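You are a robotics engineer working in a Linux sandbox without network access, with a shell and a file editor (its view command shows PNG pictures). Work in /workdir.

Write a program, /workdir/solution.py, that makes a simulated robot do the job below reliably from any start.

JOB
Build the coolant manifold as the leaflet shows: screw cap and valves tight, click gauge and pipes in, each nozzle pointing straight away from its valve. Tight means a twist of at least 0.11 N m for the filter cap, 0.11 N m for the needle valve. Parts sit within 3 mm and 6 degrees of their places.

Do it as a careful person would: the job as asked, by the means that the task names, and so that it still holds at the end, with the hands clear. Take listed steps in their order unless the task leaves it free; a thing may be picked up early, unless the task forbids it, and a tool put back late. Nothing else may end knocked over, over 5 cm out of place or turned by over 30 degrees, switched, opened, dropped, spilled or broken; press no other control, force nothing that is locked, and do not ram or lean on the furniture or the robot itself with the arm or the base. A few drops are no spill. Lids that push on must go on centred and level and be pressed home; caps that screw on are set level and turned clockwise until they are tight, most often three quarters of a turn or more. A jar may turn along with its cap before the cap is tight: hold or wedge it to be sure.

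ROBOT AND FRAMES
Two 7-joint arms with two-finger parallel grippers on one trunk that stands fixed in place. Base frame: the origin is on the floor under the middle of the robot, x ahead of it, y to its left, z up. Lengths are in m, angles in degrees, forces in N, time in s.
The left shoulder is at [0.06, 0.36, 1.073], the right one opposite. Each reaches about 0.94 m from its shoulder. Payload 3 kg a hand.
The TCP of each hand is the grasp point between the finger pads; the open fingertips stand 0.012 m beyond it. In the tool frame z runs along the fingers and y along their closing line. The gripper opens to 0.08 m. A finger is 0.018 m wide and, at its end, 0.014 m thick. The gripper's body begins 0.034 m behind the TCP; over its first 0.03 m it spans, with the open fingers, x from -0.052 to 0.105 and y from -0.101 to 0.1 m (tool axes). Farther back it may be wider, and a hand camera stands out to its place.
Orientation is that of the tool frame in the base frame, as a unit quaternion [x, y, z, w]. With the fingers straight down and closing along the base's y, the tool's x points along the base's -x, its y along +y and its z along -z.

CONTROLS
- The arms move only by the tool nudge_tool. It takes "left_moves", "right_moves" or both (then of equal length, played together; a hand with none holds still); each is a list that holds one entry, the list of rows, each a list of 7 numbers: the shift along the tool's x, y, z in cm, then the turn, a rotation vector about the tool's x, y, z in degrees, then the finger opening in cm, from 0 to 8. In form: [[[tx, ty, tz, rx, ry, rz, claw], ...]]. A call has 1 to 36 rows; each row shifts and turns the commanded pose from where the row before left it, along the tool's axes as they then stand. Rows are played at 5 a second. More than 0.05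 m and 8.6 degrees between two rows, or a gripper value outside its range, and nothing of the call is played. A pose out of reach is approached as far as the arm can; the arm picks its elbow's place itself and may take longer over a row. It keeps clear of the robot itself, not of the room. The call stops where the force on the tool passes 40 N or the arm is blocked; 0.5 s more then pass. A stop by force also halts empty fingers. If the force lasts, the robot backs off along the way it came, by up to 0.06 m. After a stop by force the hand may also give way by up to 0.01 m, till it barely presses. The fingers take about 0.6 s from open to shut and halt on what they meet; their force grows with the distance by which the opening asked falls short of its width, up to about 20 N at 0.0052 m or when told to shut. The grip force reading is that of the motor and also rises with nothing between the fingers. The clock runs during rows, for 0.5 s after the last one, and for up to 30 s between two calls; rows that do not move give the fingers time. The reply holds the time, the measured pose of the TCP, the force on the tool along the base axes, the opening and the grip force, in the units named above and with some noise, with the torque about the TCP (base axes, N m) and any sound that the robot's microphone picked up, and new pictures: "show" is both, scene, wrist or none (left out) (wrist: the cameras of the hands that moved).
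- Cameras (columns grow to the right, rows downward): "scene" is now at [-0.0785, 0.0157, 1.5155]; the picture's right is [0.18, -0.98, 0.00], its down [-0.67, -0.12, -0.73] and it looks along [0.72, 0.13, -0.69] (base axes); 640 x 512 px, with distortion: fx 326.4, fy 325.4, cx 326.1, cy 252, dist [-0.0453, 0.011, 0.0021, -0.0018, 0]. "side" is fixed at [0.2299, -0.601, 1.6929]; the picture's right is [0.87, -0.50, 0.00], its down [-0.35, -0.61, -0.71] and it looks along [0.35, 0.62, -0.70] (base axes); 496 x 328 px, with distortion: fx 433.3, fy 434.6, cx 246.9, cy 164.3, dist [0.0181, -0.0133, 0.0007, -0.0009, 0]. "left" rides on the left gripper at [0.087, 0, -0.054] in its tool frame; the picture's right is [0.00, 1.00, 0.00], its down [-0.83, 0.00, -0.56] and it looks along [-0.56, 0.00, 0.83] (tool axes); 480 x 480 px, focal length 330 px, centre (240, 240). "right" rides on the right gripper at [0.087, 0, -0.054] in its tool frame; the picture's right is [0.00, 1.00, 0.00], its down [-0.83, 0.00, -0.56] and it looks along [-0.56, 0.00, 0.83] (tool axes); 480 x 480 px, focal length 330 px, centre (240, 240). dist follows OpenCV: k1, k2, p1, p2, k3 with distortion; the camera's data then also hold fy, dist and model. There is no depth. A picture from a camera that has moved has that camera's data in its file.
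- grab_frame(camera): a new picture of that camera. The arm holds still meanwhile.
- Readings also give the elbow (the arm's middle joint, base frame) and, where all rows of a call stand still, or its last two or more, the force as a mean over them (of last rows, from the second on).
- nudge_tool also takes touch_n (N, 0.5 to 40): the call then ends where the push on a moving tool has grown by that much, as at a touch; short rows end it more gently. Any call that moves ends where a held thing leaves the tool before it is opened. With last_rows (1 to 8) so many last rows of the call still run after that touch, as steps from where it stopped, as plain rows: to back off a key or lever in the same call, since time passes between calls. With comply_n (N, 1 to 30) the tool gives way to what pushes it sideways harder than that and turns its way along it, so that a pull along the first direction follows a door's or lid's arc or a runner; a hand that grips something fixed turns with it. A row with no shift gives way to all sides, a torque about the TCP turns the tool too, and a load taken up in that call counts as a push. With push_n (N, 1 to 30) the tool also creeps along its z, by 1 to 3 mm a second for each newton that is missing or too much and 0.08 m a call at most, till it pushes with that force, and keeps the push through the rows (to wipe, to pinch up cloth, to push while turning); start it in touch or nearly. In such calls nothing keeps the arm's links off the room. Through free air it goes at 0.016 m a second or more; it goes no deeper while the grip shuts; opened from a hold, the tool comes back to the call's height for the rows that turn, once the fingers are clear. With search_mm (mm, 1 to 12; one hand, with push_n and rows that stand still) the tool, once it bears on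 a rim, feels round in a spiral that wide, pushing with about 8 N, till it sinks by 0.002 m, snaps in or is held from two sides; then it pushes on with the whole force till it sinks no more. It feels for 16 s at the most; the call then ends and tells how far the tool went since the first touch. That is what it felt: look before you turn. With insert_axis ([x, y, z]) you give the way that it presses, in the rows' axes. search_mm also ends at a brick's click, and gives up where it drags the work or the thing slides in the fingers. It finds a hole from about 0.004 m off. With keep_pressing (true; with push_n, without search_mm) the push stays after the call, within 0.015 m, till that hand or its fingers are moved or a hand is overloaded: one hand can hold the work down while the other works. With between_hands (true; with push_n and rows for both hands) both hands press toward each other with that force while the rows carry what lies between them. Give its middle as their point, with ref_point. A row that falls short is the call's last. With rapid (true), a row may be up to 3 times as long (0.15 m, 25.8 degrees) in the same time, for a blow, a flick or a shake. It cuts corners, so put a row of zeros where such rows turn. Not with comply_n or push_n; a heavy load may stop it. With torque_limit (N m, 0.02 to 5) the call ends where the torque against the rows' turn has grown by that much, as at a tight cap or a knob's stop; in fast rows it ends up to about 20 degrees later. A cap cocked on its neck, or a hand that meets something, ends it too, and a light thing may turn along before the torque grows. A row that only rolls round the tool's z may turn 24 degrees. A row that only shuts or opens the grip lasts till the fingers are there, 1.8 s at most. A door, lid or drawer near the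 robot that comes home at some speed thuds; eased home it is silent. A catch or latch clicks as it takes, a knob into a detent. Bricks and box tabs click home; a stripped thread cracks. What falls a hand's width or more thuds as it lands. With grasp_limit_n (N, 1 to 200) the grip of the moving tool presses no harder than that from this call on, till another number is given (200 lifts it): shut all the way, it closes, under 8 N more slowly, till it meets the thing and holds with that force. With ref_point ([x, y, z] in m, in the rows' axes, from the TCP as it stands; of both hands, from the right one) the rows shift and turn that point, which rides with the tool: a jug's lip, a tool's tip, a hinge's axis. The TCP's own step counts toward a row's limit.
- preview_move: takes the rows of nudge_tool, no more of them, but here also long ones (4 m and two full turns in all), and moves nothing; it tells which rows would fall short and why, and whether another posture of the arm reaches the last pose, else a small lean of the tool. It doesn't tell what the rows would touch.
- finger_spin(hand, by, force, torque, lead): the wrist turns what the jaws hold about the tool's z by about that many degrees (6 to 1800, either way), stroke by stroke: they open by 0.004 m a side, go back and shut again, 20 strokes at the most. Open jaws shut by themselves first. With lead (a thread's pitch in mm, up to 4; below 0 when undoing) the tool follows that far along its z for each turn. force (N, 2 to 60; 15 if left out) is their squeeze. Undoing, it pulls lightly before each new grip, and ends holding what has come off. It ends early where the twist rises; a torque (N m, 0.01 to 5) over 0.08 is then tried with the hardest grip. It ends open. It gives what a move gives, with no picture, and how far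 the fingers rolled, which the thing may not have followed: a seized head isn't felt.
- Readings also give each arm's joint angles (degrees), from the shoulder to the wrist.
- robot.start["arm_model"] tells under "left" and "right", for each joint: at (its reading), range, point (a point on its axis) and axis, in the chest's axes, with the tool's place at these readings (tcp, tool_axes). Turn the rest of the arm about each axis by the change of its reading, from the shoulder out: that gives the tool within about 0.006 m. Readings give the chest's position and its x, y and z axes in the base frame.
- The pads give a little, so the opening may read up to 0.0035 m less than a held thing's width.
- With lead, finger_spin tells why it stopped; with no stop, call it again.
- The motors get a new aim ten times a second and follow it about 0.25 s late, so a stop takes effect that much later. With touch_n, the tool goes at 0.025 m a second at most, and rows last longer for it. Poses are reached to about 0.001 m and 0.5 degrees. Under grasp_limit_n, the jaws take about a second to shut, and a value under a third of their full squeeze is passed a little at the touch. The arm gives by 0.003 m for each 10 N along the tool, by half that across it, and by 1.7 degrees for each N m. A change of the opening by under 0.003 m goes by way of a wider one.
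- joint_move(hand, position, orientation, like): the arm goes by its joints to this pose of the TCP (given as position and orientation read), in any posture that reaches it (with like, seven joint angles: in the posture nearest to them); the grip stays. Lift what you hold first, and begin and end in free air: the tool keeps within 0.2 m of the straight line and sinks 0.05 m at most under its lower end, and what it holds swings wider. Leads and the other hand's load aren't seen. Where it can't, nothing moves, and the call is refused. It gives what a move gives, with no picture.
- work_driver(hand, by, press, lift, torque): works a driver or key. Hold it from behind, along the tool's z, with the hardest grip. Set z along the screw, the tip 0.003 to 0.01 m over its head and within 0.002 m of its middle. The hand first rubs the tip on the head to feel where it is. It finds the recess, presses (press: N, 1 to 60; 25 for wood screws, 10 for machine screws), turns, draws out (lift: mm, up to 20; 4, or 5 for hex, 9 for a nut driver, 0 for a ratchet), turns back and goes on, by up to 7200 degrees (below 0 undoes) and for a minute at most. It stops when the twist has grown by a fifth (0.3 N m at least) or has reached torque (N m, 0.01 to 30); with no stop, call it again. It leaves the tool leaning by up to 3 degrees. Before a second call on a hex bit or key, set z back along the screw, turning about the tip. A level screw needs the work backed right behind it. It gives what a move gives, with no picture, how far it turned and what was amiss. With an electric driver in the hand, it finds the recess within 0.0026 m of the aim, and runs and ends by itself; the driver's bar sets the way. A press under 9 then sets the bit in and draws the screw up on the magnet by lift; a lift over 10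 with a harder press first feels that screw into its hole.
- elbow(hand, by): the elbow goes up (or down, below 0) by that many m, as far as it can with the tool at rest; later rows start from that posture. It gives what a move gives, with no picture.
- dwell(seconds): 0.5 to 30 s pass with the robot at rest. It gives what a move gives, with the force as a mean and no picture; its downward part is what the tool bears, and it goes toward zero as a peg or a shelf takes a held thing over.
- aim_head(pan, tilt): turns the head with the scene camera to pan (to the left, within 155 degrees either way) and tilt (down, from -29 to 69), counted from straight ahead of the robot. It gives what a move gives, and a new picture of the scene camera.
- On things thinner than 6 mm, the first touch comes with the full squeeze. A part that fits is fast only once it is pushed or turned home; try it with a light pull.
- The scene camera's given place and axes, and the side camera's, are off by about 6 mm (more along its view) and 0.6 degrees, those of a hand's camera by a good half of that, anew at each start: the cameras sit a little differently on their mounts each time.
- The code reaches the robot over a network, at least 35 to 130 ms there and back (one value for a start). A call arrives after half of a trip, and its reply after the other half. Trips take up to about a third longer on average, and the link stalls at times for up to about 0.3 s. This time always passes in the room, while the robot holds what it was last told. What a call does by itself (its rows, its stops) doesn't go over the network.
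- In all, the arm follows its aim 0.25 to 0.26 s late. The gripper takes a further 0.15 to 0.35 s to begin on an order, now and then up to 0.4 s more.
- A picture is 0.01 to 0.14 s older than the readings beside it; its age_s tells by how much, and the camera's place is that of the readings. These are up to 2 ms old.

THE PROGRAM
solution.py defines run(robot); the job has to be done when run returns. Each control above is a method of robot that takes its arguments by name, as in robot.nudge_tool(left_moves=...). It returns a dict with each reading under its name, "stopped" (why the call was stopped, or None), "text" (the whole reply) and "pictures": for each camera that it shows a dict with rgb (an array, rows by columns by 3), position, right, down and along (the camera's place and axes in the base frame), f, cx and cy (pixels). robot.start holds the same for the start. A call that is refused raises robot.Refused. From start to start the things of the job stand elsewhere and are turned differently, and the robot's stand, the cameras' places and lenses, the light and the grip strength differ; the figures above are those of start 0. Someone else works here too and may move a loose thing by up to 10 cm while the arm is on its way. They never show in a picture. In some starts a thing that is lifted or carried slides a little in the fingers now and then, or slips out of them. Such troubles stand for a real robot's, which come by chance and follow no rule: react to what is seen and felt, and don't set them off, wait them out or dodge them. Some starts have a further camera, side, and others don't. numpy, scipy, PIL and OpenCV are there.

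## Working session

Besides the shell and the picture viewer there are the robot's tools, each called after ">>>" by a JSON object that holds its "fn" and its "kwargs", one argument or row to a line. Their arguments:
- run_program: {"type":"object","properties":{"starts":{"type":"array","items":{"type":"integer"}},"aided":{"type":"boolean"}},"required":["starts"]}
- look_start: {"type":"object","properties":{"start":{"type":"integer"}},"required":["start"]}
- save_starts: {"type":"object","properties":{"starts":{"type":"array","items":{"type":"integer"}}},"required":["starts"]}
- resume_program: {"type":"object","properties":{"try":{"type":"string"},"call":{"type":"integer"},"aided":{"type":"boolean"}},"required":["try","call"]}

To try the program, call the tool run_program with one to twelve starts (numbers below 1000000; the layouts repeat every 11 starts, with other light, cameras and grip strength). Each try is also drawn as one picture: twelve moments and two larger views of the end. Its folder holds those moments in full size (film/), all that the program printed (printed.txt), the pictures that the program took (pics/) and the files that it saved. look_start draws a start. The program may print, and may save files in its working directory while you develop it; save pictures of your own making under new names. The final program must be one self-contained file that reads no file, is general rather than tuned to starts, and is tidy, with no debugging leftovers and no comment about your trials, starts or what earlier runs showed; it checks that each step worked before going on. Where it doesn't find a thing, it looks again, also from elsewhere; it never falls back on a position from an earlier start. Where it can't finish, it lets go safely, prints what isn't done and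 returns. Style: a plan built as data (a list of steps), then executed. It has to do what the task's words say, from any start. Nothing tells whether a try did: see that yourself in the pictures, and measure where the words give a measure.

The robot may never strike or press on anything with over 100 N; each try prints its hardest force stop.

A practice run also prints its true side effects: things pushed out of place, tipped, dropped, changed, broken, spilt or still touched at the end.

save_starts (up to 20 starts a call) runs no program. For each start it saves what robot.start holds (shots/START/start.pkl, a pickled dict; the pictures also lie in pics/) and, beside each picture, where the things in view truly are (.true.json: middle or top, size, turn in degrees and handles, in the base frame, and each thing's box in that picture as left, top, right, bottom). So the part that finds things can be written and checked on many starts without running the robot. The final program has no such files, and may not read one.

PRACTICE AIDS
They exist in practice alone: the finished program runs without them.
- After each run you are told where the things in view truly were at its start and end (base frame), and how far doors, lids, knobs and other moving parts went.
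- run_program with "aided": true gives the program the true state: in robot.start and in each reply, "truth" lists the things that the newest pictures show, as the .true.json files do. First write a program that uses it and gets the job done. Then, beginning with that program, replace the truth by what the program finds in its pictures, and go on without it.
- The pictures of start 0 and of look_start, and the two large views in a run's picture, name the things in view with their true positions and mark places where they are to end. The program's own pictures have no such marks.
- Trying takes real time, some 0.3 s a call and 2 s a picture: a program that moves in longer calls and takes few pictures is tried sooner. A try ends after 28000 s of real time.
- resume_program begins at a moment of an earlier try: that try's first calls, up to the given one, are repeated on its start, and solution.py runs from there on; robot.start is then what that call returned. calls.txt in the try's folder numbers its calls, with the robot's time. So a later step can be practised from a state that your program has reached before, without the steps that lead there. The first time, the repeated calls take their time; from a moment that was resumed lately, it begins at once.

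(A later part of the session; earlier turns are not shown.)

```bash
cd /workdir && cat src/40_scout.py src/25_plan.py
```

```text
# ---------------------------------------------------------------- moving about and looking

GOOD_FIT = 0.42


class Scout:
    """Takes the hands about the table, and keeps the bench's picture of it true."""

    def __init__(self, robot):
        self.robot = robot
        self.arms = [Arm(robot, side) for side in ("left", "right")]
        self.pan = float(robot.start["head pan, tilt"][0])
        self.tilts = itertools.cycle((40, 44, 36))
        self.bench = None
        self.busy = None
        self.held = None
        self.sightings = {arm: [] for arm in self.arms}

    def park(self, arm):
        side = 1 if arm.side == "left" else -1
        bearing = self.pan + 55 * side
        if arm is self.busy:
            self.travel(arm, arm.aloft(arm.tool, 0.62))
        arm.swing_to(pose((arm.model.shoulder + 0.60 * toward(bearing)) * [1, 1, 0] + 1.12 * UP, hand_axes(bearing - 45 * side)))
        self.busy = None

    def go(self, arm, goal):
        """Takes a hand, and what it holds, to a pose, with the elbow up. The other hand makes room."""
        if self.busy is not arm:
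            if self.busy:
                self.park(self.busy)
            self.busy = arm
            arm.swing_to(arm.aloft(goal, 0.62))
        for last in (False, True):
            if arm.twist(goal) > 90:
                log("twisted", arm.joints.round())
                self.travel(arm, arm.aloft(goal, 0.52))
                arm.swing_to(arm.aloft(goal, 0.62))
            try:
                self.travel(arm, goal)
                if arm.twist(goal) <= 90:
                    break
            except Setback as trouble:
                if last or "out of reach" not in str(trouble):
                    raise
                arm.raise_elbow()
        if arm.twist(goal) > 20:
            log("elbow", arm.joints.round(), arm.reply["t"])
            arm.raise_elbow()

    def travel(self, arm, goal, without=()):
        """Goes by a clear way; where none shows, by one high above everything."""
        points = self.bench.obstacles(*without, self.held and self.held.thing)
        with_part = self.held and self.held.thing is not self.bench.block
        way = (with_part and self.bench.low_route(arm, arm.tool, goal, points, self.held)
               or self.bench.route(arm, arm.tool, goal, max(arm.width, arm.opening), points, self.held))
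        log("go", arm.side, goal, way and [int(w[2, 3] * 1000) for w in way[::1 + len(way) // 8]], way and len(way))
        guard = {"touch_n": 15} if self.held and not with_part else {}
        arm.move(*(way or [raised(arm.tool, 0.96), arm.aloft(goal, 0.55), raised(goal, 0.96), goal]), step=0.02 if self.held else 0.035, **guard)
        log("   go joints", *arm.joints.round().astype(int), "|", *arm.model.solve(arm.tool[None])[0][0].round().astype(int))

    def look_at(self, target, distance, count=1, arm=None, **wishes):
        """Pictures of a place from different sides, by the given hand or the one that has it easiest."""
        arms = [self.held.arm] if self.held else [arm] if arm else [a for a in self.arms if self.sightings[a]] or self.arms
        options = [(self.bench.viewpoints(arm, target, distance, count, self.held, **wishes), arm) for arm in arms]
        poses, arm = min(options, key=lambda o: sum(cost - 50 for cost, _ in o[0]) + 0.7 * (o[1] is not self.busy))
        views = []
        for _, tool in sorted(poses, key=lambda p: arm.model.roll(split_axes(p[1])[1], target)):
            if not self.held:
                arm.opening = OPEN
            try:
                self.go(arm, tool)
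            except Setback as trouble:
                if "out of reach" not in str(trouble):
                    raise
            views.append(arm.look())
            if self.held:
                self.see_held(views[-1])
        return views

    def see_held(self, view):
        """Measures whether the held part has slid between the pads, and notes what it hides."""
        held, start = self.held, view.tool @ self.held.frame
        loosely = held.thing.kind.bent and not held.sure
        frame, quality = fit_hold(held.shape, start, view) if loosely else fit_slide(held.shape, start, view, 0.8 * held.quality + 0.1)
        log("held", quality, held.quality, ((frame - start)[:3, 3] @ pad_axes(view.tool) / MM).round(1), angle_between(frame[:3, 2], start[:3, 2]))
        dump("held", held.arm, held.thing, held.frame, view)
        if quality < GOOD_FIT or (not loosely and np.linalg.norm((frame - start)[:3, 3]) < 1.2 * MM):
            frame = start
        if held.thing.kind is GAUGE and held.sure:
            frame = read_dial(frame, [view])
        self.held = held._replace(frame=inverse(view.tool) @ frame)
        view.hide(held.thing.kind.shape.placed(frame))

    def see_foot(self, view):
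        """How far the hand has to shift because the held pipe's foot hangs off its place."""
        start, axes = view.tool @ self.held.frame, pad_axes(view.tool)
        view.hidden = None
        fits = [fit_shape(PIPE_FOOT, shifted(start, along * MM * axes[:, 0]), [view], [2, 2, 0, 0, 0, 0], (2, 1, 0.7), axes)
                for along in range(-6, 7, 2)]
        frame, quality = max(fits, key=lambda fit: fit[1] - 15 * np.linalg.norm((fit[0] - start)[:3, 3]))
        log("foot", quality, ((frame - start)[:3, 3] @ axes / MM).round(1))
        return (start - frame)[:3, 3] * [1, 1, 0] * (quality > 0.3)

    def sweep(self, aside=0.0, distance=0.40):
        """Pictures of all the front of the table."""
        facing = heading(self.bench.table[:3, 0]) + aside
        return [view for y in np.linspace(0.48, -0.48, 6) for view in self.look_at(
            carry(self.bench.table, [-0.13, y, 0.03]), distance, off_plumb=22.0, facing=facing)]

    @property
    def front(self):
        return Patch(self.bench.table @ pose(-0.11 * AHEAD), (0.24, 0.6))

    def calibrate(self, arm, distance):
        """Works out from the block's holes how the hand's camera really sits."""
        bench = self.bench
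        views = self.look_at(bench.block.middle, distance, 3, arm)
        seen = [sighting for sighting in (sight_block(bench.block_shape(), bench.block.frame, view) for view in views) if sighting]
        log("calibrate", arm.side, len(views), len(seen))
        if len(seen) > 1:
            mount, miss = fit_mount(self.sightings[arm] + [(bench.block.frame, seen)])
            if miss > 0.8:
                raise Setback("the pictures of the block don't agree")
            arm.mount = mount
            self.sightings[arm].append((bench.block.frame, seen))
        if len(views) > 1 and not (self.sightings[arm] and self.see_block(views)):
            raise Setback("the block is not where it was")

    def survey(self):
        """Finds the table and everything on it."""
        for arm in sorted(self.arms, key=lambda arm: arm is not self.busy):
            self.park(arm)
        scene = View(self.robot.aim_head(pan=self.pan, tilt=next(self.tilts))["pictures"]["scene"])
        scene.hide(self.arms[0].shape() + self.arms[1].shape())
        bench = self.bench = Bench(self.arms, *find_table(scene))
        views = self.sweep()
        if not self.spot_block(views, self.front):
            self.find_block()
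        for arm in self.arms[::-1]:
            for _ in range(3):
                try:
                    self.calibrate(arm, 0.25)
                    break
                except Setback:
                    self.find_block()
        bench.arms = [arm for arm in self.arms if self.sightings[arm]]
        for aside in (50, -50, None):
            self.spot_holders(views, self.front)
            self.spot_parts([part for part in bench.parts if part.frame is None], views, self.front)
            if aside is None or (len(bench.holders) == 2 and all(part.frame is not None for part in bench.parts)):
                break
            views = self.sweep(aside, 0.34)
        bench.unknown = 0.045
        return True

    def see_block(self, views, least=GOOD_FIT, without=None):
        """Measures the block near where it was; tells whether it is there."""
        bench = self.bench
        shape = bench.block_shape(without)
        frame, quality = fit_shape(shape, bench.block.frame, views, [2, 2, 0, 0, 0, 0.7], (2, 1, 1))
        if quality < 0.8:
            wide = fit_shape(shape, bench.block.frame, views, [10, 10, 0, 0, 0, 3], (8, 5, 3, 2, 1, 1))
            frame, quality = wide if wide[1] > quality + 0.03 else (frame, quality)
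        if quality > least:
            frame = fit_shape(shape, frame, views, [1, 1, 0, 0, 0, 0.4], (1.5, 1, 0.7), flat=True)[0]
            log("block", quality, frame, bench.block.frame)
            bench.set_block(frame)
        else: log("noblock", quality)
        return quality > least

    def spot_block(self, views, patch):
        bench = self.bench
        known = bench.block.frame is not None
        found = find_plates(BLOCK, bench.block_shape() if known else sum(HOLES.values(), BLOCK.shape), views, patch)
        if found and found[0][1] > 0.5:
            bench.set_block(found[0][0])
            return True
        return False

    def find_block(self):
        """Looks for the block round where it was, then all over the table."""
        block = self.bench.block
        if block.frame is not None:
            views = self.look_at(block.middle, 0.32, 1, off_plumb=20.0)
            if self.see_block(views, 0.6) or self.spot_block(views, Patch(block.frame, (0.3, 0.3))):
                return
        for aside in (40, -40):
            if self.spot_block(self.sweep(aside), self.front):
                return
        raise Setback("the block is not to be found")

    def spot_holders(self, views, patch, with_pipes=True):
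        """Finds the two holders, and the pipes that stand in theirs."""
        bench = self.bench
        hits = [(quality, Thing(plate, frame)) for plate in (VALVE_HOLDER, PIPE_HOLDER)
                for frame, quality in find_plates(plate, plate.shape, views, patch) if quality > 0.62]
        found = []
        for _, new in sorted(hits, key=lambda hit: -hit[0]):
            old = [holder for holder in bench.holders if holder.kind is new.kind]
            others = [plate for plate in [bench.block] + bench.holders if plate not in old]
            apart = box_gap(new.frame[None], new.kind.box * [0.8, 0.7, 2], bench.points(others))[0] > 0
            if new.kind not in found and apart and all(np.linalg.norm(holder.middle - new.middle) < 0.15 for holder in old):
                found.append(new.kind)
                bench.holders = others[1:] + [new]
        pipes = [part for part in bench.parts if part.kind.bent and not part.step and (part.frame is None or part.sunk)]
        for holder in bench.holders:
            if holder.kind is PIPE_HOLDER and pipes and with_pipes:
                close = self.look_at(holder.middle + 0.05 * UP, 0.30, 2, off_plumb=45.0)
                for pipe, (frame, quality) in zip(pipes, find_pipes([pipe.kind for pipe in pipes], holder.frame, close)):
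                    log(pipe.kind.name, quality, frame, pipe.frame)
                    pipe.frame, pipe.sunk = (frame, 20 * MM) if quality > GOOD_FIT else (None, 0.0)

    def spot_parts(self, wanted, views, patch, propped=False):
        """Looks for parts in pictures, and gives those that are found their frames."""
        bench, wanted, hits = self.bench, list(wanted), []
        is_free = bench.vacancy(wanted)
        for view in views if propped else ():
            view.hide(bench.other_parts(*wanted))
        for kind in {part.kind: None for part in wanted}:
            hits += [(quality, frame, kind) for frame, quality in find_parts(kind, views, patch, is_free)]
            if propped:
                hits += [(quality - 0.12, frame, kind) for frame, quality in find_propped(kind, views, patch, is_free)]
        for quality, frame, kind in sorted(hits, key=lambda hit: -hit[0]):
            part = next((part for part in wanted if part.kind is kind), None)
            middle = carry(frame, PIPE_FOOT.ends[1].mean(0) if kind.bent else kind.points.mean(0))
            if part and quality > GOOD_FIT and bench.vacancy(wanted)(middle) and not bench.buried(kind, frame):
                log(kind.name, quality, frame, part.frame)
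                part.frame = frame = right_way_round(kind, frame, near_views(views, middle))
                part.sunk = max(0.0, bench.floor(frame[:3, 3], 0.0) + TABLE_Z - frame[2, 3] - 1 * MM) * part.upright
                wanted.remove(part)
        return not wanted

    def see_part(self, part, views):
        """Measures a part near where it was; tells whether it is there."""
        kind, starts = part.kind, [part.frame]
        for view in () if part.upright else views:
            view.hide(self.bench.other_parts(part))
        if len(views) < 2:
            freedom = [5, 5, 0, 0, 0, 0 if part.upright and not kind.bent else 8]
        elif part.upright and not part.sunk:
            freedom = [5, 5, 0, 0, 0, 0]
        elif part.upright:
            freedom = [5, 5, 0.5, 0.5, 0.5, 8]
        else:
            freedom = [5, 5, 1.5, 3, 3, 8]
            starts += [part.frame @ pose(axes=turn(UP, roll)) for roll in (-15, 15, -30, 30, -45, 45) if kind.bent]
        frame, quality = max((fit_shape(kind.shape.above(part.sunk), start, views, freedom, reaches, pivot=kind.grip)
                              for start in starts for reaches in ((6, 4, 2, 1, 1), (2, 1, 1))), key=lambda fit: fit[1])
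        log(kind.name, quality, frame, part.frame)
        if quality > GOOD_FIT:
            part.frame = read_dial(frame, views) if kind is GAUGE and part.upright else right_way_round(kind, frame, views)
        return quality > GOOD_FIT

    def find_part(self, part):
        """Looks for a part round where it was, then all over the table."""
        searches = [lambda aside=aside: (self.sweep(aside, 0.36), self.front) for aside in (0, 50, -50)]
        if part.frame is not None:
            place = part.middle * [1, 1, 0] + (TABLE_Z + 0.02) * UP
            searches.insert(0, lambda: (self.look_at(place, 0.28, 3, off_plumb=30.0), Patch(pose(place), (0.22, 0.22))))
        part.step, part.fast = None, False
        for search in searches:
            views, patch = search()
            snap("find", self, part, views, patch)
            part.frame = None
            if not self.see_block(views) and any(view.sees(self.bench.block.middle) for view in views):
                self.spot_block(views, patch)
            self.spot_holders(views, patch, part.kind.bent)
            if part.frame is not None or self.spot_parts([part], views, patch, True):
                return
        raise Setback("the %s is not to be found" % part.kind.name)


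# ---------------------------------------------------------------- the leaflet's steps

# hole: its place on the block. rim: the height above the table at which a part that is off centre catches.
# rest, home: the height of the part's foot when it is let down and when it is fast (all in mm).
# facing: where the part's x has to point on the block. lead: the thread's pitch in mm.
Step = namedtuple("Step", "title part hole rim rest home fastening facing lead")

PLAN = [
    Step("put the strainer into the neck", STRAINER, (-90, 0), 38, 6, 6, "drop", None, None),
    Step("screw the filter cap on", CAP, (-90, 0), 38, 35, 30.2, "screw", None, 1.5),
    Step("screw the first valve in", VALVE, (3, 18), 30, 24, 20, "screw", None, 1.0),
    Step("screw the second valve in", VALVE, (50, 18), 30, 24, 20, "screw", None, 1.0),
    Step("screw the third valve in", VALVE, (97, 18), 30, 24, 20, "screw", None, 1.0),
    Step("click the gauge in", GAUGE, (-40, 0), 30, 19, 18, "click", 0, None),
    Step("click the short pipe in", SHORT, (3, -18), 30, 11, 10, "click", -90, None),
    Step("click the middle pipe in", MIDDLE, (50, -18), 30, 11, 10, "click", -90, None),
    Step("click the tall pipe in", TALL, (97, -18), 30, 11, 10, "click", -90, None),
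]
TWIST = 0.14


def stopover(step):
    """Where a part that is not held right is let go, short of its click, to be taken anew. The last hole has most room."""
    if step.part.bent:
        return step._replace(hole=PLAN[-1].hole, home=step.rest + 6)
    return step._replace(home=step.rest + 2)


def seat(step, height, facing=None):
    """The part's frame on the block."""
    return pose(np.array([*step.hole, height]) * MM, turn(UP, (step.facing or 0.0) if facing is None else facing))
```

```bash
cd /workdir && sed -n 276,385p src/30_bench.py
```

```text
            live = np.flatnonzero(np.isfinite(cost))
            gap = hand_gap(shifted(tools[live], height * UP), opening, points, arm)
            cost[live] += np.where(gap > gap_needed, (0.6 if height else 2.0) * ramp(gap, 10 * MM, 0) ** 2, np.inf)
        live = np.flatnonzero(np.isfinite(cost))
        cost[live] += 0.3 * arm.model.strain(shifted(tools[live], rise * UP))
        return cost

    def viewpoints(self, arm, target, distance, count, held, off_plumb=32.0, facing=None, unlike=None):
        """Poses from which the hand's camera sees a target, as different as is comfortable."""
        bearing = float(arm.model.bearing(target))
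        yaw, lean, span = combinations(bearing + np.arange(-180, 180, 15), (-25, -12, 0, 12, 25, 40), (1, 1.3, 1.7))
        camera = pose(axes=hand_axes(yaw, lean, bearing)) @ CAMERA_MOUNT
        aim = unit(camera[:, :3, 2] - 0.08 * camera[:, :3, 1])
        tools = pose(target - aim * distance * span[:, None] - camera[:, :3, 3], hand_axes(yaw, lean, bearing))
        cost = arm.model.strain(tools) + ((angle_between(aim, -UP) - off_plumb) / 20) ** 2 + (lean / 40) ** 2 + 4 * (span - 1)
        cost += 0 if facing is None else (wrap(yaw - facing) / 40) ** 2
        cost += 0.2 * (wrap(yaw - split_axes(arm.tool)[1]) / 180) ** 2
        live = np.flatnonzero(np.isfinite(cost))
        points = self.obstacles(held.thing) if held else self.obstacles()
        cost[live[clearance(arm, tools[live], OPEN, points, held, self.unknown) < 0.025]] = np.inf
        chosen = []
        for _ in range(count):
            if unlike is not None:
                cost += 6 * ramp(angle_between(aim, unlike), 48, 0) ** 2
            if np.isfinite(cost.min()):
                chosen.append((cost.min(), tools[cost.argmin()]))
                unlike = aim[cost.argmin()]
                cost[cost.argmin()] = np.inf
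        return chosen

    def above_floor(self, tools, opening, grip):
        """Tool poses raised until the fingers clear what a part lies on."""
        floor = self.floor(grip, 10 * MM)
        floor = floor + 1.2 * MM if 0 < floor < grip[2] - TABLE_Z else 0.0
        return shifted(tools, UP * np.maximum(0, floor + 1.3 * MM - lowest(tools, hand_boxes(opening)))[:, None])

    def holds(self, part, points, spare):
        """Sets of tool axes for a part, each with its cost, point, width, and the part's frame as the pads shut.

        A pipe that stands in a hole turns there, so it can be taken askew.
        """
        kind, frame = part.kind, part.frame
        if not part.upright:
            for rank, (point, axis, width) in enumerate(kind.holds[:None if spare else 1]):
                axes = axes_across(frame[:3, 2 if axis is None else axis], axis is None)
                yield axes, min(rank, 1) + (axis is None) + (axes[:, 2, 1] / 0.3) ** 2, point, width, frame
        elif kind.bent:
            spout = np.array([[0, kind.box[0, 1], kind.box[1, 2] - 12 * MM], kind.box[1] + 0.06 * UP])
            for twist in (0, -12, 12, -24, 24, -36, 36, -50, 50):
                turned = frame @ pose(axes=turn(UP, np.linspace(0, twist, 6)))
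                if not twist or box_gap(turned, spout, points).min() > 5 * MM:
                    axes = hand_axes(*combinations(heading(turned[-1, :3, 0]) + np.array([0, 180]), np.arange(-50, 51, 5)))
                    yield axes, abs(twist) / 40 + 0.5 * (axes[:, :, 0] @ turned[-1, :3, 0] > 0), kind.grip, kind.width, turned[-1]
        else:
            leans = (0, -10, 10, -20, 20, -30, 30, -40, 40, -48, 48)
            yield hand_axes(*combinations(heading(frame[:3, 0]) + np.arange(0, 360, 15), leans)), 0.0, kind.grip, kind.width, frame

    def grasps(self, part, without=(), spare=False):
        """The ways to take a part where it is, the best first; with spare, also the makeshift ones."""
        kind, frame = part.kind, part.frame
        points, own = self.obstacles(part, *without), carry(frame, kind.points)
        holds, found = list(self.holds(part, points, spare)), []
        for play, tight in ((7 * MM, 0.0), (4 * MM, 1.0), (2 * MM, 2.5)):
            for axes, extra, point, width, taken in holds:
                grip = carry(taken, point)
                opening = width + 2 * MM + 2 * play + 26 * MM * math.tan(math.radians(angle_between(taken[:3, 0], frame[:3, 0])))
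                tools = self.above_floor(pose(grip - 4 * MM * axes[:, :, 2], axes), opening, grip)
                tilt = angle_between(-axes[:, :, 2], frame[:3, 2])
                base = tight + extra + (np.minimum(tilt, 90) / 40) ** 2 + (lean_of(tools) / 60) ** 2 + 0.5 * (tilt > 5)
                fine = (hand_gap(tools, opening, own) > 1.5 * MM) & (abs(carry(inverse(tools), grip)).max(1, initial=0) < 10.5 * MM)
                if kind.bent and not part.upright:
                    fine &= hand_gap(tools, width + 4 * MM, own) > 0.5 * MM
                tools, base = tools[fine], base[fine]
                for arm in self.arms:
                    for cost, tool in zip(base + self.rate(arm, tools, opening, points, 0.045, min(2.5 * MM, play / 2)), tools):
                        if np.isfinite(cost):
                            in_hand = between_pads(inverse(tool) @ taken, kind) if part.upright else inverse(tool) @ taken
                            found.append(Grasp(cost, arm, tool, in_hand, width, opening, part.upright))
            if found and min(grasp.cost for grasp in found) < (2.5 if part.upright else 5.0) + tight:
                break
        return sorted(found, key=lambda grasp: grasp.cost)

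    def put_costs(self, arm, part, in_hand, width, frames):
        """The costs of bringing a held part to each of the frames."""
        tools = frames @ inverse(in_hand)
        cost = self.rate(arm, tools, width + 7 * MM, self.obstacles(part), 0.05, 1.5 * MM)
        return np.where(lean_of(tools) < MOST_LEAN, cost + 1.5 * ramp(lean_of(tools), 55, MOST_LEAN) ** 2, np.inf)

    def seat_frames(self, step, any_facing=False):
        step = stopover(step) if any_facing else step
        facings = np.arange(0, 360, 15.0) if step.facing is None or any_facing else np.array([step.facing], float)
        return self.block.frame @ seat(step, step.home, facings)

    def transfer(self, part, grasps, frames):
        """The best grasp that also lets the part down at one of the frames: (cost, grasp), or None."""
        groups = {}
        for grasp in grasps:
            tools = frames @ inverse(grasp.frame)
            if np.any((lean_of(tools) < MOST_LEAN) & (lowest(tools, hand_boxes(grasp.width)) > 1 * MM)):
                group = groups.setdefault((grasp.arm, grasp.width), {})
                if len(group) * len(frames) < 400:
                    group.setdefault(tuple(grasp.frame[:3, 2 * (len(frames) > 1):].ravel().round(2)), grasp)
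        plans = []
        for (arm, width), group in groups.items():
            own = list(group.values())
            in_hands = np.repeat([grasp.frame for grasp in own], len(frames), 0)
            cost = self.put_costs(arm, part, in_hands, width, np.tile(frames, (len(own), 1, 1)))
            plans += [(grasp.cost + best, grasp) for grasp, best in zip(own, cost.reshape(len(own), -1).min(1)) if np.isfinite(best)]
        return min(plans, key=lambda plan: plan[0], default=None)
```

```bash
cd /workdir && cat src/20_view.py
```

```text
# ---------------------------------------------------------------- pictures

class View:
    """One picture with its camera. A hand camera's place follows the arm's calibration."""

    def __init__(self, picture, arm=None):
        u, _, v = np.linalg.svd(np.array([picture["right"], picture["down"], picture["along"]], float).T)
        self.given = pose(picture["position"], u @ v)
        self.focal = np.array([picture["f"], picture.get("fy", picture["f"])], float)
        self.middle = np.array([picture["cx"], picture["cy"]], float)
        self.distortion = picture.get("dist")
        self.arm = arm
        self.hidden = None
        if arm:
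            self.tool, self.gap = pose(arm.tool[:3, 3], (self.given @ inverse(CAMERA_MOUNT))[:3, :3]), arm.width
        logs = np.log(cv2.GaussianBlur(np.asarray(picture["rgb"]).astype(np.float32), (0, 0), 0.6) + 12)
        red, blue = (tint - np.median(tint) for tint in (logs[..., 0] - logs[..., 1], logs[..., 2] - logs[..., 1]))
        hue, chroma = np.degrees(np.arctan2(blue, red)), np.hypot(red, blue)
        self.grey = logs.mean(2)
        self.tone = np.dstack([self.grey, red, blue])
        self.maps = [ramp(chroma, 0.1, 0.55) * ramp(half - abs(wrap(hue - mid)), -4, 4) for mid, half in HUES.values()]
        self.maps.append(ramp(self.grey - np.percentile(self.grey, 35), 0.1, 0.9) * ramp(chroma, 0.3, 0.15))
        self.tints = np.dstack(self.maps[:WHITE])

    @property
    def camera(self):
        return self.tool @ self.arm.mount if self.arm else self.given

    def project(self, points, camera=None):
        camera = self.camera if camera is None else camera
        seen = (np.asarray(points) - camera[:3, 3]) @ camera[:3, :3]
        flat = seen[..., :2] / np.maximum(seen[..., 2:], 1e-3)
        if self.distortion is not None:
            k1, k2, p1, p2, _ = self.distortion
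            x, y = np.clip(flat[..., 0], -2, 2), np.clip(flat[..., 1], -2, 2)
            r2 = x * x + y * y
            gain = 1 + k1 * r2 + k2 * r2 * r2
            flat = np.stack([x * gain + 2 * p1 * x * y + p2 * (r2 + 2 * x * x),
                             y * gain + p1 * (r2 + 2 * y * y) + 2 * p2 * x * y], -1)
        return flat * self.focal + self.middle

    def rays(self, pixels):
        flat = (pixels - self.middle) / self.focal
        return unit(np.concatenate([flat, np.ones_like(flat[..., :1])], -1)) @ self.camera[:3, :3].T

    def hide(self, shape):
        """Disregards the part of the picture that a shape covers."""
        rows, columns = np.mgrid[:self.grey.shape[0]:2, :self.grey.shape[1]:2]
        self.hidden = np.float32([shape.cast(self.camera[:3, 3], rays) >= 0 for rays in self.rays(np.dstack([columns, rows]))])

    def sees(self, points):
        """Whether points lie in the picture, and not behind a finger or in what is to be disregarded."""
        pixels = self.project(points)
        seen = np.all((pixels > 3) & (pixels < np.array(self.grey.shape[::-1]) - 4), -1)
        if self.arm:
            eye = self.arm.mount[:3, 3]
            way = (points - self.tool[:3, 3]) @ self.tool[:3, :3] - eye
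            for face in (10 * MM, -10 * MM):
                share = (face - eye[0]) / np.minimum(way[..., 0], -1e-6)
                aside, deep = abs(eye[1] + share * way[..., 1]) - self.gap / 2, eye[2] + share * way[..., 2]
                finger = (aside > (1.5 if self.gap < 0.06 else -3) * MM) & (aside < np.maximum(17 * MM, 6 * MM - deep))
                seen &= ~((share < 1) & finger & (deep < 15 * MM))
        return seen if self.hidden is None else seen & (sample(self.hidden, pixels / 2) < 0.3)


def sample(image, pixels):
    """The image's values at any array of pixel positions, interpolated."""
    flat = np.clip(pixels.reshape(-1, 2), -9, 9999)
    grid = np.zeros((len(flat) // 512 + 1, 512, 2), np.float32)
    grid.reshape(-1, 2)[:len(flat)] = flat
    values = cv2.remap(image, grid, None, cv2.INTER_LINEAR, borderMode=cv2.BORDER_REPLICATE)
    return values.reshape((-1,) + image.shape[2:])[:len(flat)].reshape(pixels.shape[:-1] + image.shape[2:])


def blend(views, colour, points):
    """How well points show a colour, as a mean over the views that see them, the nearer ones first."""
    total, weight = 0.0, 1e-9
    for view in views:
        share = view.sees(points) / np.sum((points - view.camera[:3, 3]) ** 2, -1)
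        total, weight = total + share * sample(view.maps[colour], view.project(points)), weight + share
    return total / weight


# ---------------------------------------------------------------- fitting a shape to the edges in pictures

def match_edges(shape, frame, view, reach, flat=False):
    """The shape's edges in view, and where within reach the picture shows each of them and how clearly."""
    shape, eye = shape.placed(frame), view.camera[:3, 3]
    pixel = np.linalg.norm(frame[:3, 3] - eye) / view.focal[0]
    marks = np.c_[shape.marks[:, :3], np.cross(UP, shape.marks[:, 3:]), np.full(len(shape.marks), -1)]
    edges = marks if flat else np.vstack([shape.rims(3 * pixel), shape.flanks(eye, 3 * pixel), marks])
    edges = edges[view.sees(edges[:, :3])]
    points, owner = edges[:, :3], edges[:, 6].astype(int)
    pixels = view.project(points)
    normal = unit(view.project(points + 0.1 * MM * edges[:, 3:6]) - pixels)[:, ::-1] * [-1, 1]
    front, back = (shape.cast(eye, view.rays(pixels + side * normal)) for side in (1.2, -1.2))
    colours = np.append(shape.colour, -1)
    keep = np.where(owner < 0, (front < 0) & (back < 0),
                    ((front == owner) | (back == owner)) & (colours[front] != colours[back]))
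    points, owner, pixels, normal = points[keep], owner[keep], pixels[keep], normal[keep]
    tint = (colours[front[keep], None] == np.arange(WHITE)) * 1.0 - (colours[back[keep], None] == np.arange(WHITE))
    span = max(2.5, reach / pixel)
    offsets = np.arange(-math.ceil(span) - 1, math.ceil(span) + 1.1, 0.5)
    line = pixels[:, None] + offsets[:, None] * normal[:, None]
    light = np.exp(sample(view.grey, line))
    shade = 3 * ndimage.gaussian_filter1d(light / light.mean(1, keepdims=True), 1.0, order=1, mode="nearest")
    hue = 2 * ndimage.gaussian_filter1d(np.sum(sample(view.tints, line) * tint[:, None], 2), 1.0, order=1, mode="nearest")
    rise = np.where(tint.any(1)[:, None], hue, np.where(owner[:, None] < 0, shade, abs(shade)))
    crest = (rise[:, 1:-1] >= rise[:, :-2]) & (rise[:, 1:-1] > rise[:, 2:])
    merit = np.sqrt(np.maximum(rise[:, 1:-1], 0)) * crest * np.exp(-(offsets[1:-1] / span) ** 2)
    rows, best = np.arange(len(rise)), merit.argmax(1) + 1
    before, top, after = (rise[rows, best + step] for step in (-1, 0, 1))
    offset = offsets[best] + 0.25 * np.clip((after - before) / np.maximum(2 * top - before - after, 1e-6), -1, 1)
    clear = ramp(top, 0.03, 0.13) * (merit.max(1) > 0)
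    return carry(inverse(frame), points), pixels + offset[:, None] * normal, normal, clear


def fit_shape(shape, frame, views, freedom, reaches=(4, 2, 1), axes=np.eye(3), pivot=(0, 0, 0), flat=False):
    """Moves a shape onto its edges. Returns its frame and the share of its edges that are there.

    freedom says how far it is likely to be off, in mm along the axes and in degrees about them.
    With flat, only the marks count, and the rods merely hide them.
    """
    free = np.flatnonzero(freedom)
    scale = np.multiply(freedom, [MM] * 3 + [math.pi / 180] * 3)[free]
    start, centre = frame, carry(frame, pivot)

    def moved(guess):
        change = np.zeros(6)
        change[free] = guess * scale
        spin = Rotation.from_rotvec(axes @ change[3:]).as_matrix()
        return pose(centre + axes @ change[:3] - spin @ centre, spin) @ start

    def misses(guess):
        frame = moved(guess)
        return np.concatenate([np.sum((view.project(carry(frame, points)) - pixels) * normal, 1)
                               for view, (points, pixels, normal, _) in zip(views, matches)])

    guess = np.zeros(len(free))
    for reach in reaches:
        matches = [match_edges(shape, moved(guess), view, reach * MM, flat) for view in views]
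        clear = np.concatenate([match[3] for match in matches])
        if clear.sum() < 8:
            return start, 0.0
        miss = misses(guess)
        jacobian = np.stack([misses(guess + 1e-3 * step) - miss for step in np.eye(len(free))], 1) / 1e-3
        step = np.zeros(len(free))
        for slack in np.array([2.0, 1.2, 0.7, 0.5, 0.4, 0.4]) * max(1.5, reach):
            weight = clear / (1 + ((miss + jacobian @ step) / slack) ** 2) ** 2 * min(4.0, 200 / clear.sum())
            step = -np.linalg.solve(jacobian.T * weight @ jacobian + np.eye(len(free)), jacobian.T * weight @ miss + guess)
        guess = guess + step
    slack = np.concatenate([np.full(len(match[3]), max(1.2, 0.7 * MM * view.focal[0] / np.linalg.norm(view.camera[:3, 3] - centre)))
                            for view, match in zip(views, matches)])
    return moved(guess), float(np.sum(clear * np.exp(-(misses(guess) / slack) ** 2)) / (len(clear) + 4))


def fit_slide(shape, start, view, expected):
    """Likewise for a held part that may have slid down between the pads, or, if that shows less than expected, tipped."""
    axes, centre = pad_axes(view.tool), view.tool[:3, 3]

    def best(slides, tips, freedom, reaches):
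        starts = [shifted(pose(centre - spin @ centre, spin) @ start, -slide * MM * UP)
                  for slide in slides for spin in turn(axes[:, 1], np.array(tips))]
        fits = [fit_shape(shape, frame, [view], freedom, reaches, axes, carry(inverse(frame), centre)) for frame in starts]
        return max(fits, key=lambda fit: fit[1] - 6 * np.linalg.norm((fit[0] - start)[:3, 3]))

    frame, quality = best(range(-3, 25, 3), [0], [0.1, 0.1, 2, 0, 0, 0], (2, 1, 0.7))
    if quality < expected:
        tipped = best(range(0, 25, 6), range(-30, 31, 10), [4, 0.3, 4, 0, 6, 0], (6, 4, 2, 1, 0.7))
        frame, quality = tipped if tipped[1] > quality + 0.1 else (frame, quality)
    return frame, quality


def fit_hold(shape, frame, view):
    """Likewise for a pipe that was picked up lying, which may also have rolled and swung between the pads."""
    inner = np.linspace(shape.ends[:, 0], shape.ends[:, 1], 30, axis=1)
    rod_index, spot = np.unravel_index(np.linalg.norm(carry(frame, inner) - view.tool[:3, 3], axis=-1).argmin(), inner.shape[:2])
    pivot, closing = inner[rod_index, spot], view.tool[:3, 1]
    across = unit(np.cross(closing, frame[:3, :3] @ shape.axis[rod_index]))
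    axes, centre, fits = np.column_stack([across, closing, np.cross(across, closing)]), carry(frame, pivot), []
    for slide, spin in itertools.product((0, -4, 4, -8, 8), turn(closing, np.array([0, -8, 8]))):
        start = pose(centre - spin @ centre + slide * MM * axes[:, 2], spin) @ frame
        fits.append(fit_shape(shape, start, [view], [1.5, 0.3, 3, 0.3, 5, 5], (3, 2, 1, 0.7), axes, pivot))
    return max(fits, key=lambda fit: fit[1] - 6 * np.linalg.norm((fit[0] - frame)[:3, 3]))


# ---------------------------------------------------------------- finding things

class Patch:
    """A level grid of places to search, given by its middle frame and its half sizes."""

    def __init__(self, frame, halves, cell=2.5 * MM):
        self.frame, self.cell = frame, cell
        xs, ys = (np.arange(-half, half, cell) for half in halves)
        self.places = carry(frame, np.stack(np.meshgrid(xs, ys, [0.0], indexing="ij"), -1)[:, :, 0])

    def at(self, height):
        return self.places * [1, 1, 0] + height * UP

    def contrast(self, image, halves, band, yaw=None):
        """The image just inside an outline, less the image just outside; the outline is round without a yaw."""
        count = int((np.hypot(*halves) + band) / self.cell) + 1
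        spots = np.stack(np.mgrid[-count:count + 1, -count:count + 1], -1) * self.cell
        if yaw is None:
            out = np.linalg.norm(spots, axis=-1) - halves[0]
        else:
            out = np.max(abs(spots @ (self.frame[:3, :3].T @ turn(UP, yaw))[:2, :2]) - halves, -1)
        inside, outside = (ramp(band / 2 - abs(out + side * band / 2), -self.cell / 2, self.cell / 2) for side in (1, -1))
        return cv2.filter2D(np.float32(image), -1, inside / inside.sum() - outside / outside.sum(),
                            borderType=cv2.BORDER_CONSTANT)

    def peaks(self, score, apart, count, least):
        top = (score == ndimage.maximum_filter(score, int(apart / self.cell) * 2 + 1)) & (score > least)
        return [tuple(spot) for spot in np.argwhere(top)[np.argsort(-score[top])[:count]]]

    def rectangles(self, image, size, band, yaws, count):
        """The frames of the brightest rectangles of a size."""
        best, best_yaw = np.full(image.shape, -np.inf), np.zeros(image.shape)
        for yaw in yaws:
            score = self.contrast(image, np.array(size[:2]) / 2, band, yaw)
            best_yaw[score > best] = yaw
            best = np.maximum(best, score)
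        return [pose(self.at(TABLE_Z)[spot], turn(UP, best_yaw[spot])) for spot in self.peaks(best, 0.03, count, 0.12)]


def find_table(view):
    """The frame of the table top's middle, x pointing away, and points on the leaflet that stands on it."""
    patch = Patch(pose([0.6, 0, TABLE_Z]), (1.1, 1.4), 8 * MM)
    pixels, seen = view.project(patch.places), view.sees(patch.places)
    tone = sample(cv2.blur(view.tone, (3, 3)), pixels)
    ahead = seen & np.all(abs(pixels - view.middle) < (130, 35), -1)
    if not ahead.any():
        raise Setback("the table is hidden")
    tone -= np.median(tone[ahead], 0)
    alike = np.exp(-np.sum((tone / [0.25, 0.05, 0.05]) ** 2, -1)) * seen
    found = patch.rectangles(alike, TABLE_SIZE, 0.05, np.arange(-80, 80.1, 1.0), 1)
    if not found:
        raise Setback("the table is not in sight")
    local = carry(inverse(found[0]), patch.places)[..., :2]
    bright = np.all(abs(local) < np.array(TABLE_SIZE) / 2 - 0.02, -1) & (tone[..., 0] > 0.35) & seen
    sheets, count = ndimage.label(ndimage.binary_opening(ndimage.binary_fill_holes(bright),
                                                         np.hypot(*np.mgrid[-7:8, -7:8]) < 7.3))
    at_back = np.bincount(sheets[(local[..., 0] > 0.1) & (abs(local[..., 1]) < 0.4)], minlength=count + 2)[1:]
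    if not at_back.any():
        return found[0], np.zeros((0, 3))
    hull = cv2.convexHull(np.float32(patch.places[sheets == at_back.argmax() + 1][:, :2]))[:, 0]
    outline = np.vstack([np.linspace(a, b, 2 + int(np.linalg.norm(b - a) / 0.01)) for a, b in zip(hull, np.roll(hull, 1, 0))])
    return found[0], np.c_[outline, np.full(len(outline), TABLE_Z)]


def near_views(views, place, count=3):
    views = [view for view in views if view.sees(place)]
    return sorted(views, key=lambda view: np.linalg.norm(view.camera[:3, 3] - place))[:count]


def find_plates(plate, shape, views, patch):
    """Places where a plate may lie, each with the share of its edges that are there, the best first."""
    image = blend(views, WHITE, patch.at(TABLE_Z + plate.size[2]))
    found = []
    for frame in patch.rectangles(image, plate.size, 8 * MM, np.arange(0, 180, 3.0), 4):
        for flip in (0, 180) if plate is BLOCK else (0,):
            for view in near_views(views, carry(frame, UP * plate.size[2]), 2):
                found.append(fit_shape(shape, frame @ pose(axes=turn(UP, flip)), [view], [20, 20, 0, 0, 0, 8], (8, 5, 3, 2, 1)))
    return sorted(found, key=lambda hit: -hit[1])


def colour_match(shape, frames, views):
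    """For each frame, how well the rods lie on their colours. Steel may look dull or bright, so it counts least."""
    weights = np.minimum(shape.length, 12 * MM) * np.where(shape.colour > WHITE, 0.3, 1.0)
    return sum(blend(views, min(colour, WHITE), carry(frames, np.linspace(*ends, 7)[1:-1])).mean(1) * weight
               for ends, colour, weight in zip(shape.ends, shape.colour, weights))


def best_turned(shape, frames, views):
    return frames[np.argmax(colour_match(shape, frames, views))]


def likely_places(shape, key, views, patch, levels, is_free, count=6):
    """Free places at which the pictures show one of a shape's rods, each with its nearest views."""
    radius = shape.radius[key]
    scores = np.array([patch.contrast(blend(views, min(shape.colour[key], WHITE), patch.at(level)), [radius * 1.1, 0], radius)
                       for level in levels])
    places = [patch.at(levels[scores[:, x, y].argmax()])[x, y] for x, y in patch.peaks(scores.max(0), radius, 60, 0.08)]
    places = ((place, near_views(views, place)) for place in places if is_free(place))
    return itertools.islice(((place, near) for place, near in places if near), count)


def find_parts(part, views, patch, is_free):
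    """Likewise for a part that rests on the table."""
    found = []
    for rest, key in part.rests:
        middle = part.shape.ends[key].mean(0)
        centred = shifted(rest, -carry(rest, middle))
        lying = abs(rest[2, 2]) < 0.99
        for place, near in likely_places(part.shape, key, views, patch, [carry(rest, middle)[2]], is_free):
            frames = [shifted(centred, place)]
            if lying:
                yaw, along = combinations(np.arange(0, 360, 5.0), (0, -4, 4, 8))
                turned = pose(place, turn(UP, yaw)) @ centred @ pose(along[:, None] * MM * UP)
                match = colour_match(part.shape, turned, near)
                tops = np.flatnonzero(match == ndimage.maximum_filter1d(match, 56, mode="wrap"))
                frames = turned[tops[np.argsort(-match[tops])[:2]]]
            found += [fit_shape(part.shape, frame, near, [8, 8, 0, 0, 0, 15 * lying], (5, 3, 2, 1), pivot=middle) for frame in frames]
    return found


def find_propped(part, views, patch, is_free):
    """Likewise for a part that lies any way round, as when it leans on something."""
    shape, key = part.shape, part.rests[0][1]
    middle, chance, found = shape.ends[key].mean(0), np.random.default_rng(0), []
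    for place, near in likely_places(shape, key, views, patch, TABLE_Z + np.arange(8, 70, 5) * MM, is_free):
        frame = pose(place)
        for shift, spin, roll, tries in ((0, 9.0, 0, 4000), (2 * MM, 0.15, 2.0, 1000), (2 * MM, 0.1, 0.2, 600), (1 * MM, 0.05, 0, 600)):
            spins = Rotation.from_rotvec(chance.normal(0, spin, (tries, 3))).as_matrix() @ turn(UP, np.degrees(chance.normal(0, roll, tries)))
            frames = frame @ pose(chance.normal(0, shift, (tries, 3)), spins) @ pose(-middle)
            frame = best_turned(shape, frames[lowest(frames, shape.ends[..., None, :].repeat(2, -2)) > 0], near) @ pose(middle)
        found.append(fit_shape(shape, frame @ pose(-middle), near, [5, 5, 5, 10, 10, 10], (6, 4, 3, 2, 1, 1), pivot=middle))
    return found


def cap_evidence(frame, view):
    """How clearly a picture shows the cap's smooth, hollow end at the frame's foot (above 0) or at its top."""
    eye = carry(inverse(frame), view.camera[:3, 3]) - 16 * MM * UP
    if abs(unit(eye)[2]) > 0.8:
        end = carry(frame, toward(np.arange(0, 360, 10.0))[:, None] * np.arange(2, 16.1, 2)[:, None] * MM + (eye[2] > 0) * CAP.box[1, 2] * UP)
        return -np.sign(eye[2]) * (sample(view.grey, view.project(end)).std() - 0.17) * view.sees(end).all() / 4
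    heights = np.array([[3, 4, 5, 6], [26, 27, 28, 29]])[..., None, None] * MM
    bands = carry(frame, toward(heading(eye) + np.arange(-45, 46, 1.5)) * 19.5 * MM + heights * UP)
    grey = sample(view.grey, view.project(bands)).mean(1)
    ribs = (grey - ndimage.gaussian_filter1d(grey, 3, mode="nearest")).std(1)
    return (ribs[1] - ribs[0]) * view.sees(bands).all()


def right_way_round(part, frame, views):
    """A part's frame, turned over if need be. The strainer's ends are alike, so the lower or else the farther is its foot."""
    over = frame @ pose(part.box[1, 2] * UP, turn(AHEAD, 180))
    if part is CAP:
        return over if sum(cap_evidence(frame, view) for view in views) < -0.012 else frame
    return over if part is STRAINER and frame[:3, 2] @ (UP - 0.3 * unit(frame[:3, 3] * [1, 1, 0])) < -0.05 else frame


def find_pipes(kinds, holder, views):
    """The frame and quality of each kind of pipe, in whichever of the holder's holes it stands."""
    fits = {}
    for kind, x in itertools.product(kinds, (-55, 0, 55)):
        shape = kind.shape.above(20 * MM)
        frames = holder @ pose(np.array([x, 0, 6]) * MM, turn(UP, np.arange(0, 360, 4.0)))
        fits[kind, x] = fit_shape(shape, best_turned(shape, frames, views), views, [4, 4, 0.5, 0.5, 0.5, 8], (5, 3, 2, 1, 1))
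    holes = max(itertools.permutations((-55, 0, 55), len(kinds)), key=lambda xs: sum(fits[pair][1] for pair in zip(kinds, xs)))
    return [fits[pair] for pair in zip(kinds, holes)]


def sight_block(shape, frame, view):
    """Points of the block and their pixels, free of the camera's calibration; None if it isn't clear."""
    frame, _ = fit_shape(shape, frame, [view], [20, 20, 0, 0, 0, 8], (8, 5, 3, 2))
    frame, quality = fit_shape(shape, frame, [view], [8, 8, 8, 2, 2, 2], (2, 1, 1))
    points = np.array([(x, y, 30) for x, y in [*HOLES, (-90, 0)]]) * MM
    points = points[view.sees(carry(frame, points))]
    return (view, points, view.project(carry(frame, points))) if quality > 0.5 and len(points) > 4 else None


def fit_mount(groups):
    """The hand camera's true mount, from groups of sightings with the block at rest in each group."""
    def mount(guess):
        return CAMERA_MOUNT @ pose(guess[:3] * 3 * MM, Rotation.from_rotvec(np.radians(guess[3:6] * 0.4)).as_matrix())

    def misses(guess):
        out = [guess[:6]]
        for (frame, sightings), (x, y, yaw) in zip(groups, guess[6:].reshape(-1, 3)):
            frame = frame @ pose([x * MM, y * MM, 0], turn(UP, yaw))
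            out += [(view.project(carry(frame, points), view.tool @ mount(guess)) - pixels).ravel() / 0.3
                    for view, points, pixels in sightings]
        return np.concatenate(out)

    result = least_squares(misses, np.zeros(6 + 3 * len(groups)), loss="soft_l1", f_scale=2)
    return mount(result.x), 0.3 * np.sqrt(np.mean(result.fun[6:] ** 2))


def read_dial(frame, views):
    """The gauge's frame turned to its dial, which the green and the red arc of the scale give away."""
    angles = np.arange(0, 360, 1.0)
    ring = toward(angles)[:, None] * np.linspace(10, 15, 6)[:, None] * MM + GAUGE.box[1, 2] * UP
    dials = [fit_shape(GAUGE.shape.above(34 * MM), frame, [view], [1, 1, 0, 0, 0, 0], (2, 1, 0.7))[0] for view in views]
    tint = sum(sample(view.tone, view.project(carry(dial, ring)))[..., 1].mean(1) for view, dial in zip(views, dials))
    arcs = [ramp(20 - abs(wrap(angles - yaw - DIAL_RED)), -3, 3) - ramp(45 - abs(wrap(angles - yaw - DIAL_GREEN)), -3, 3)
            for yaw in angles]
    return frame @ pose(axes=turn(UP, angles[np.argmax(np.array(arcs) @ (tint - tint.mean()))]))
```

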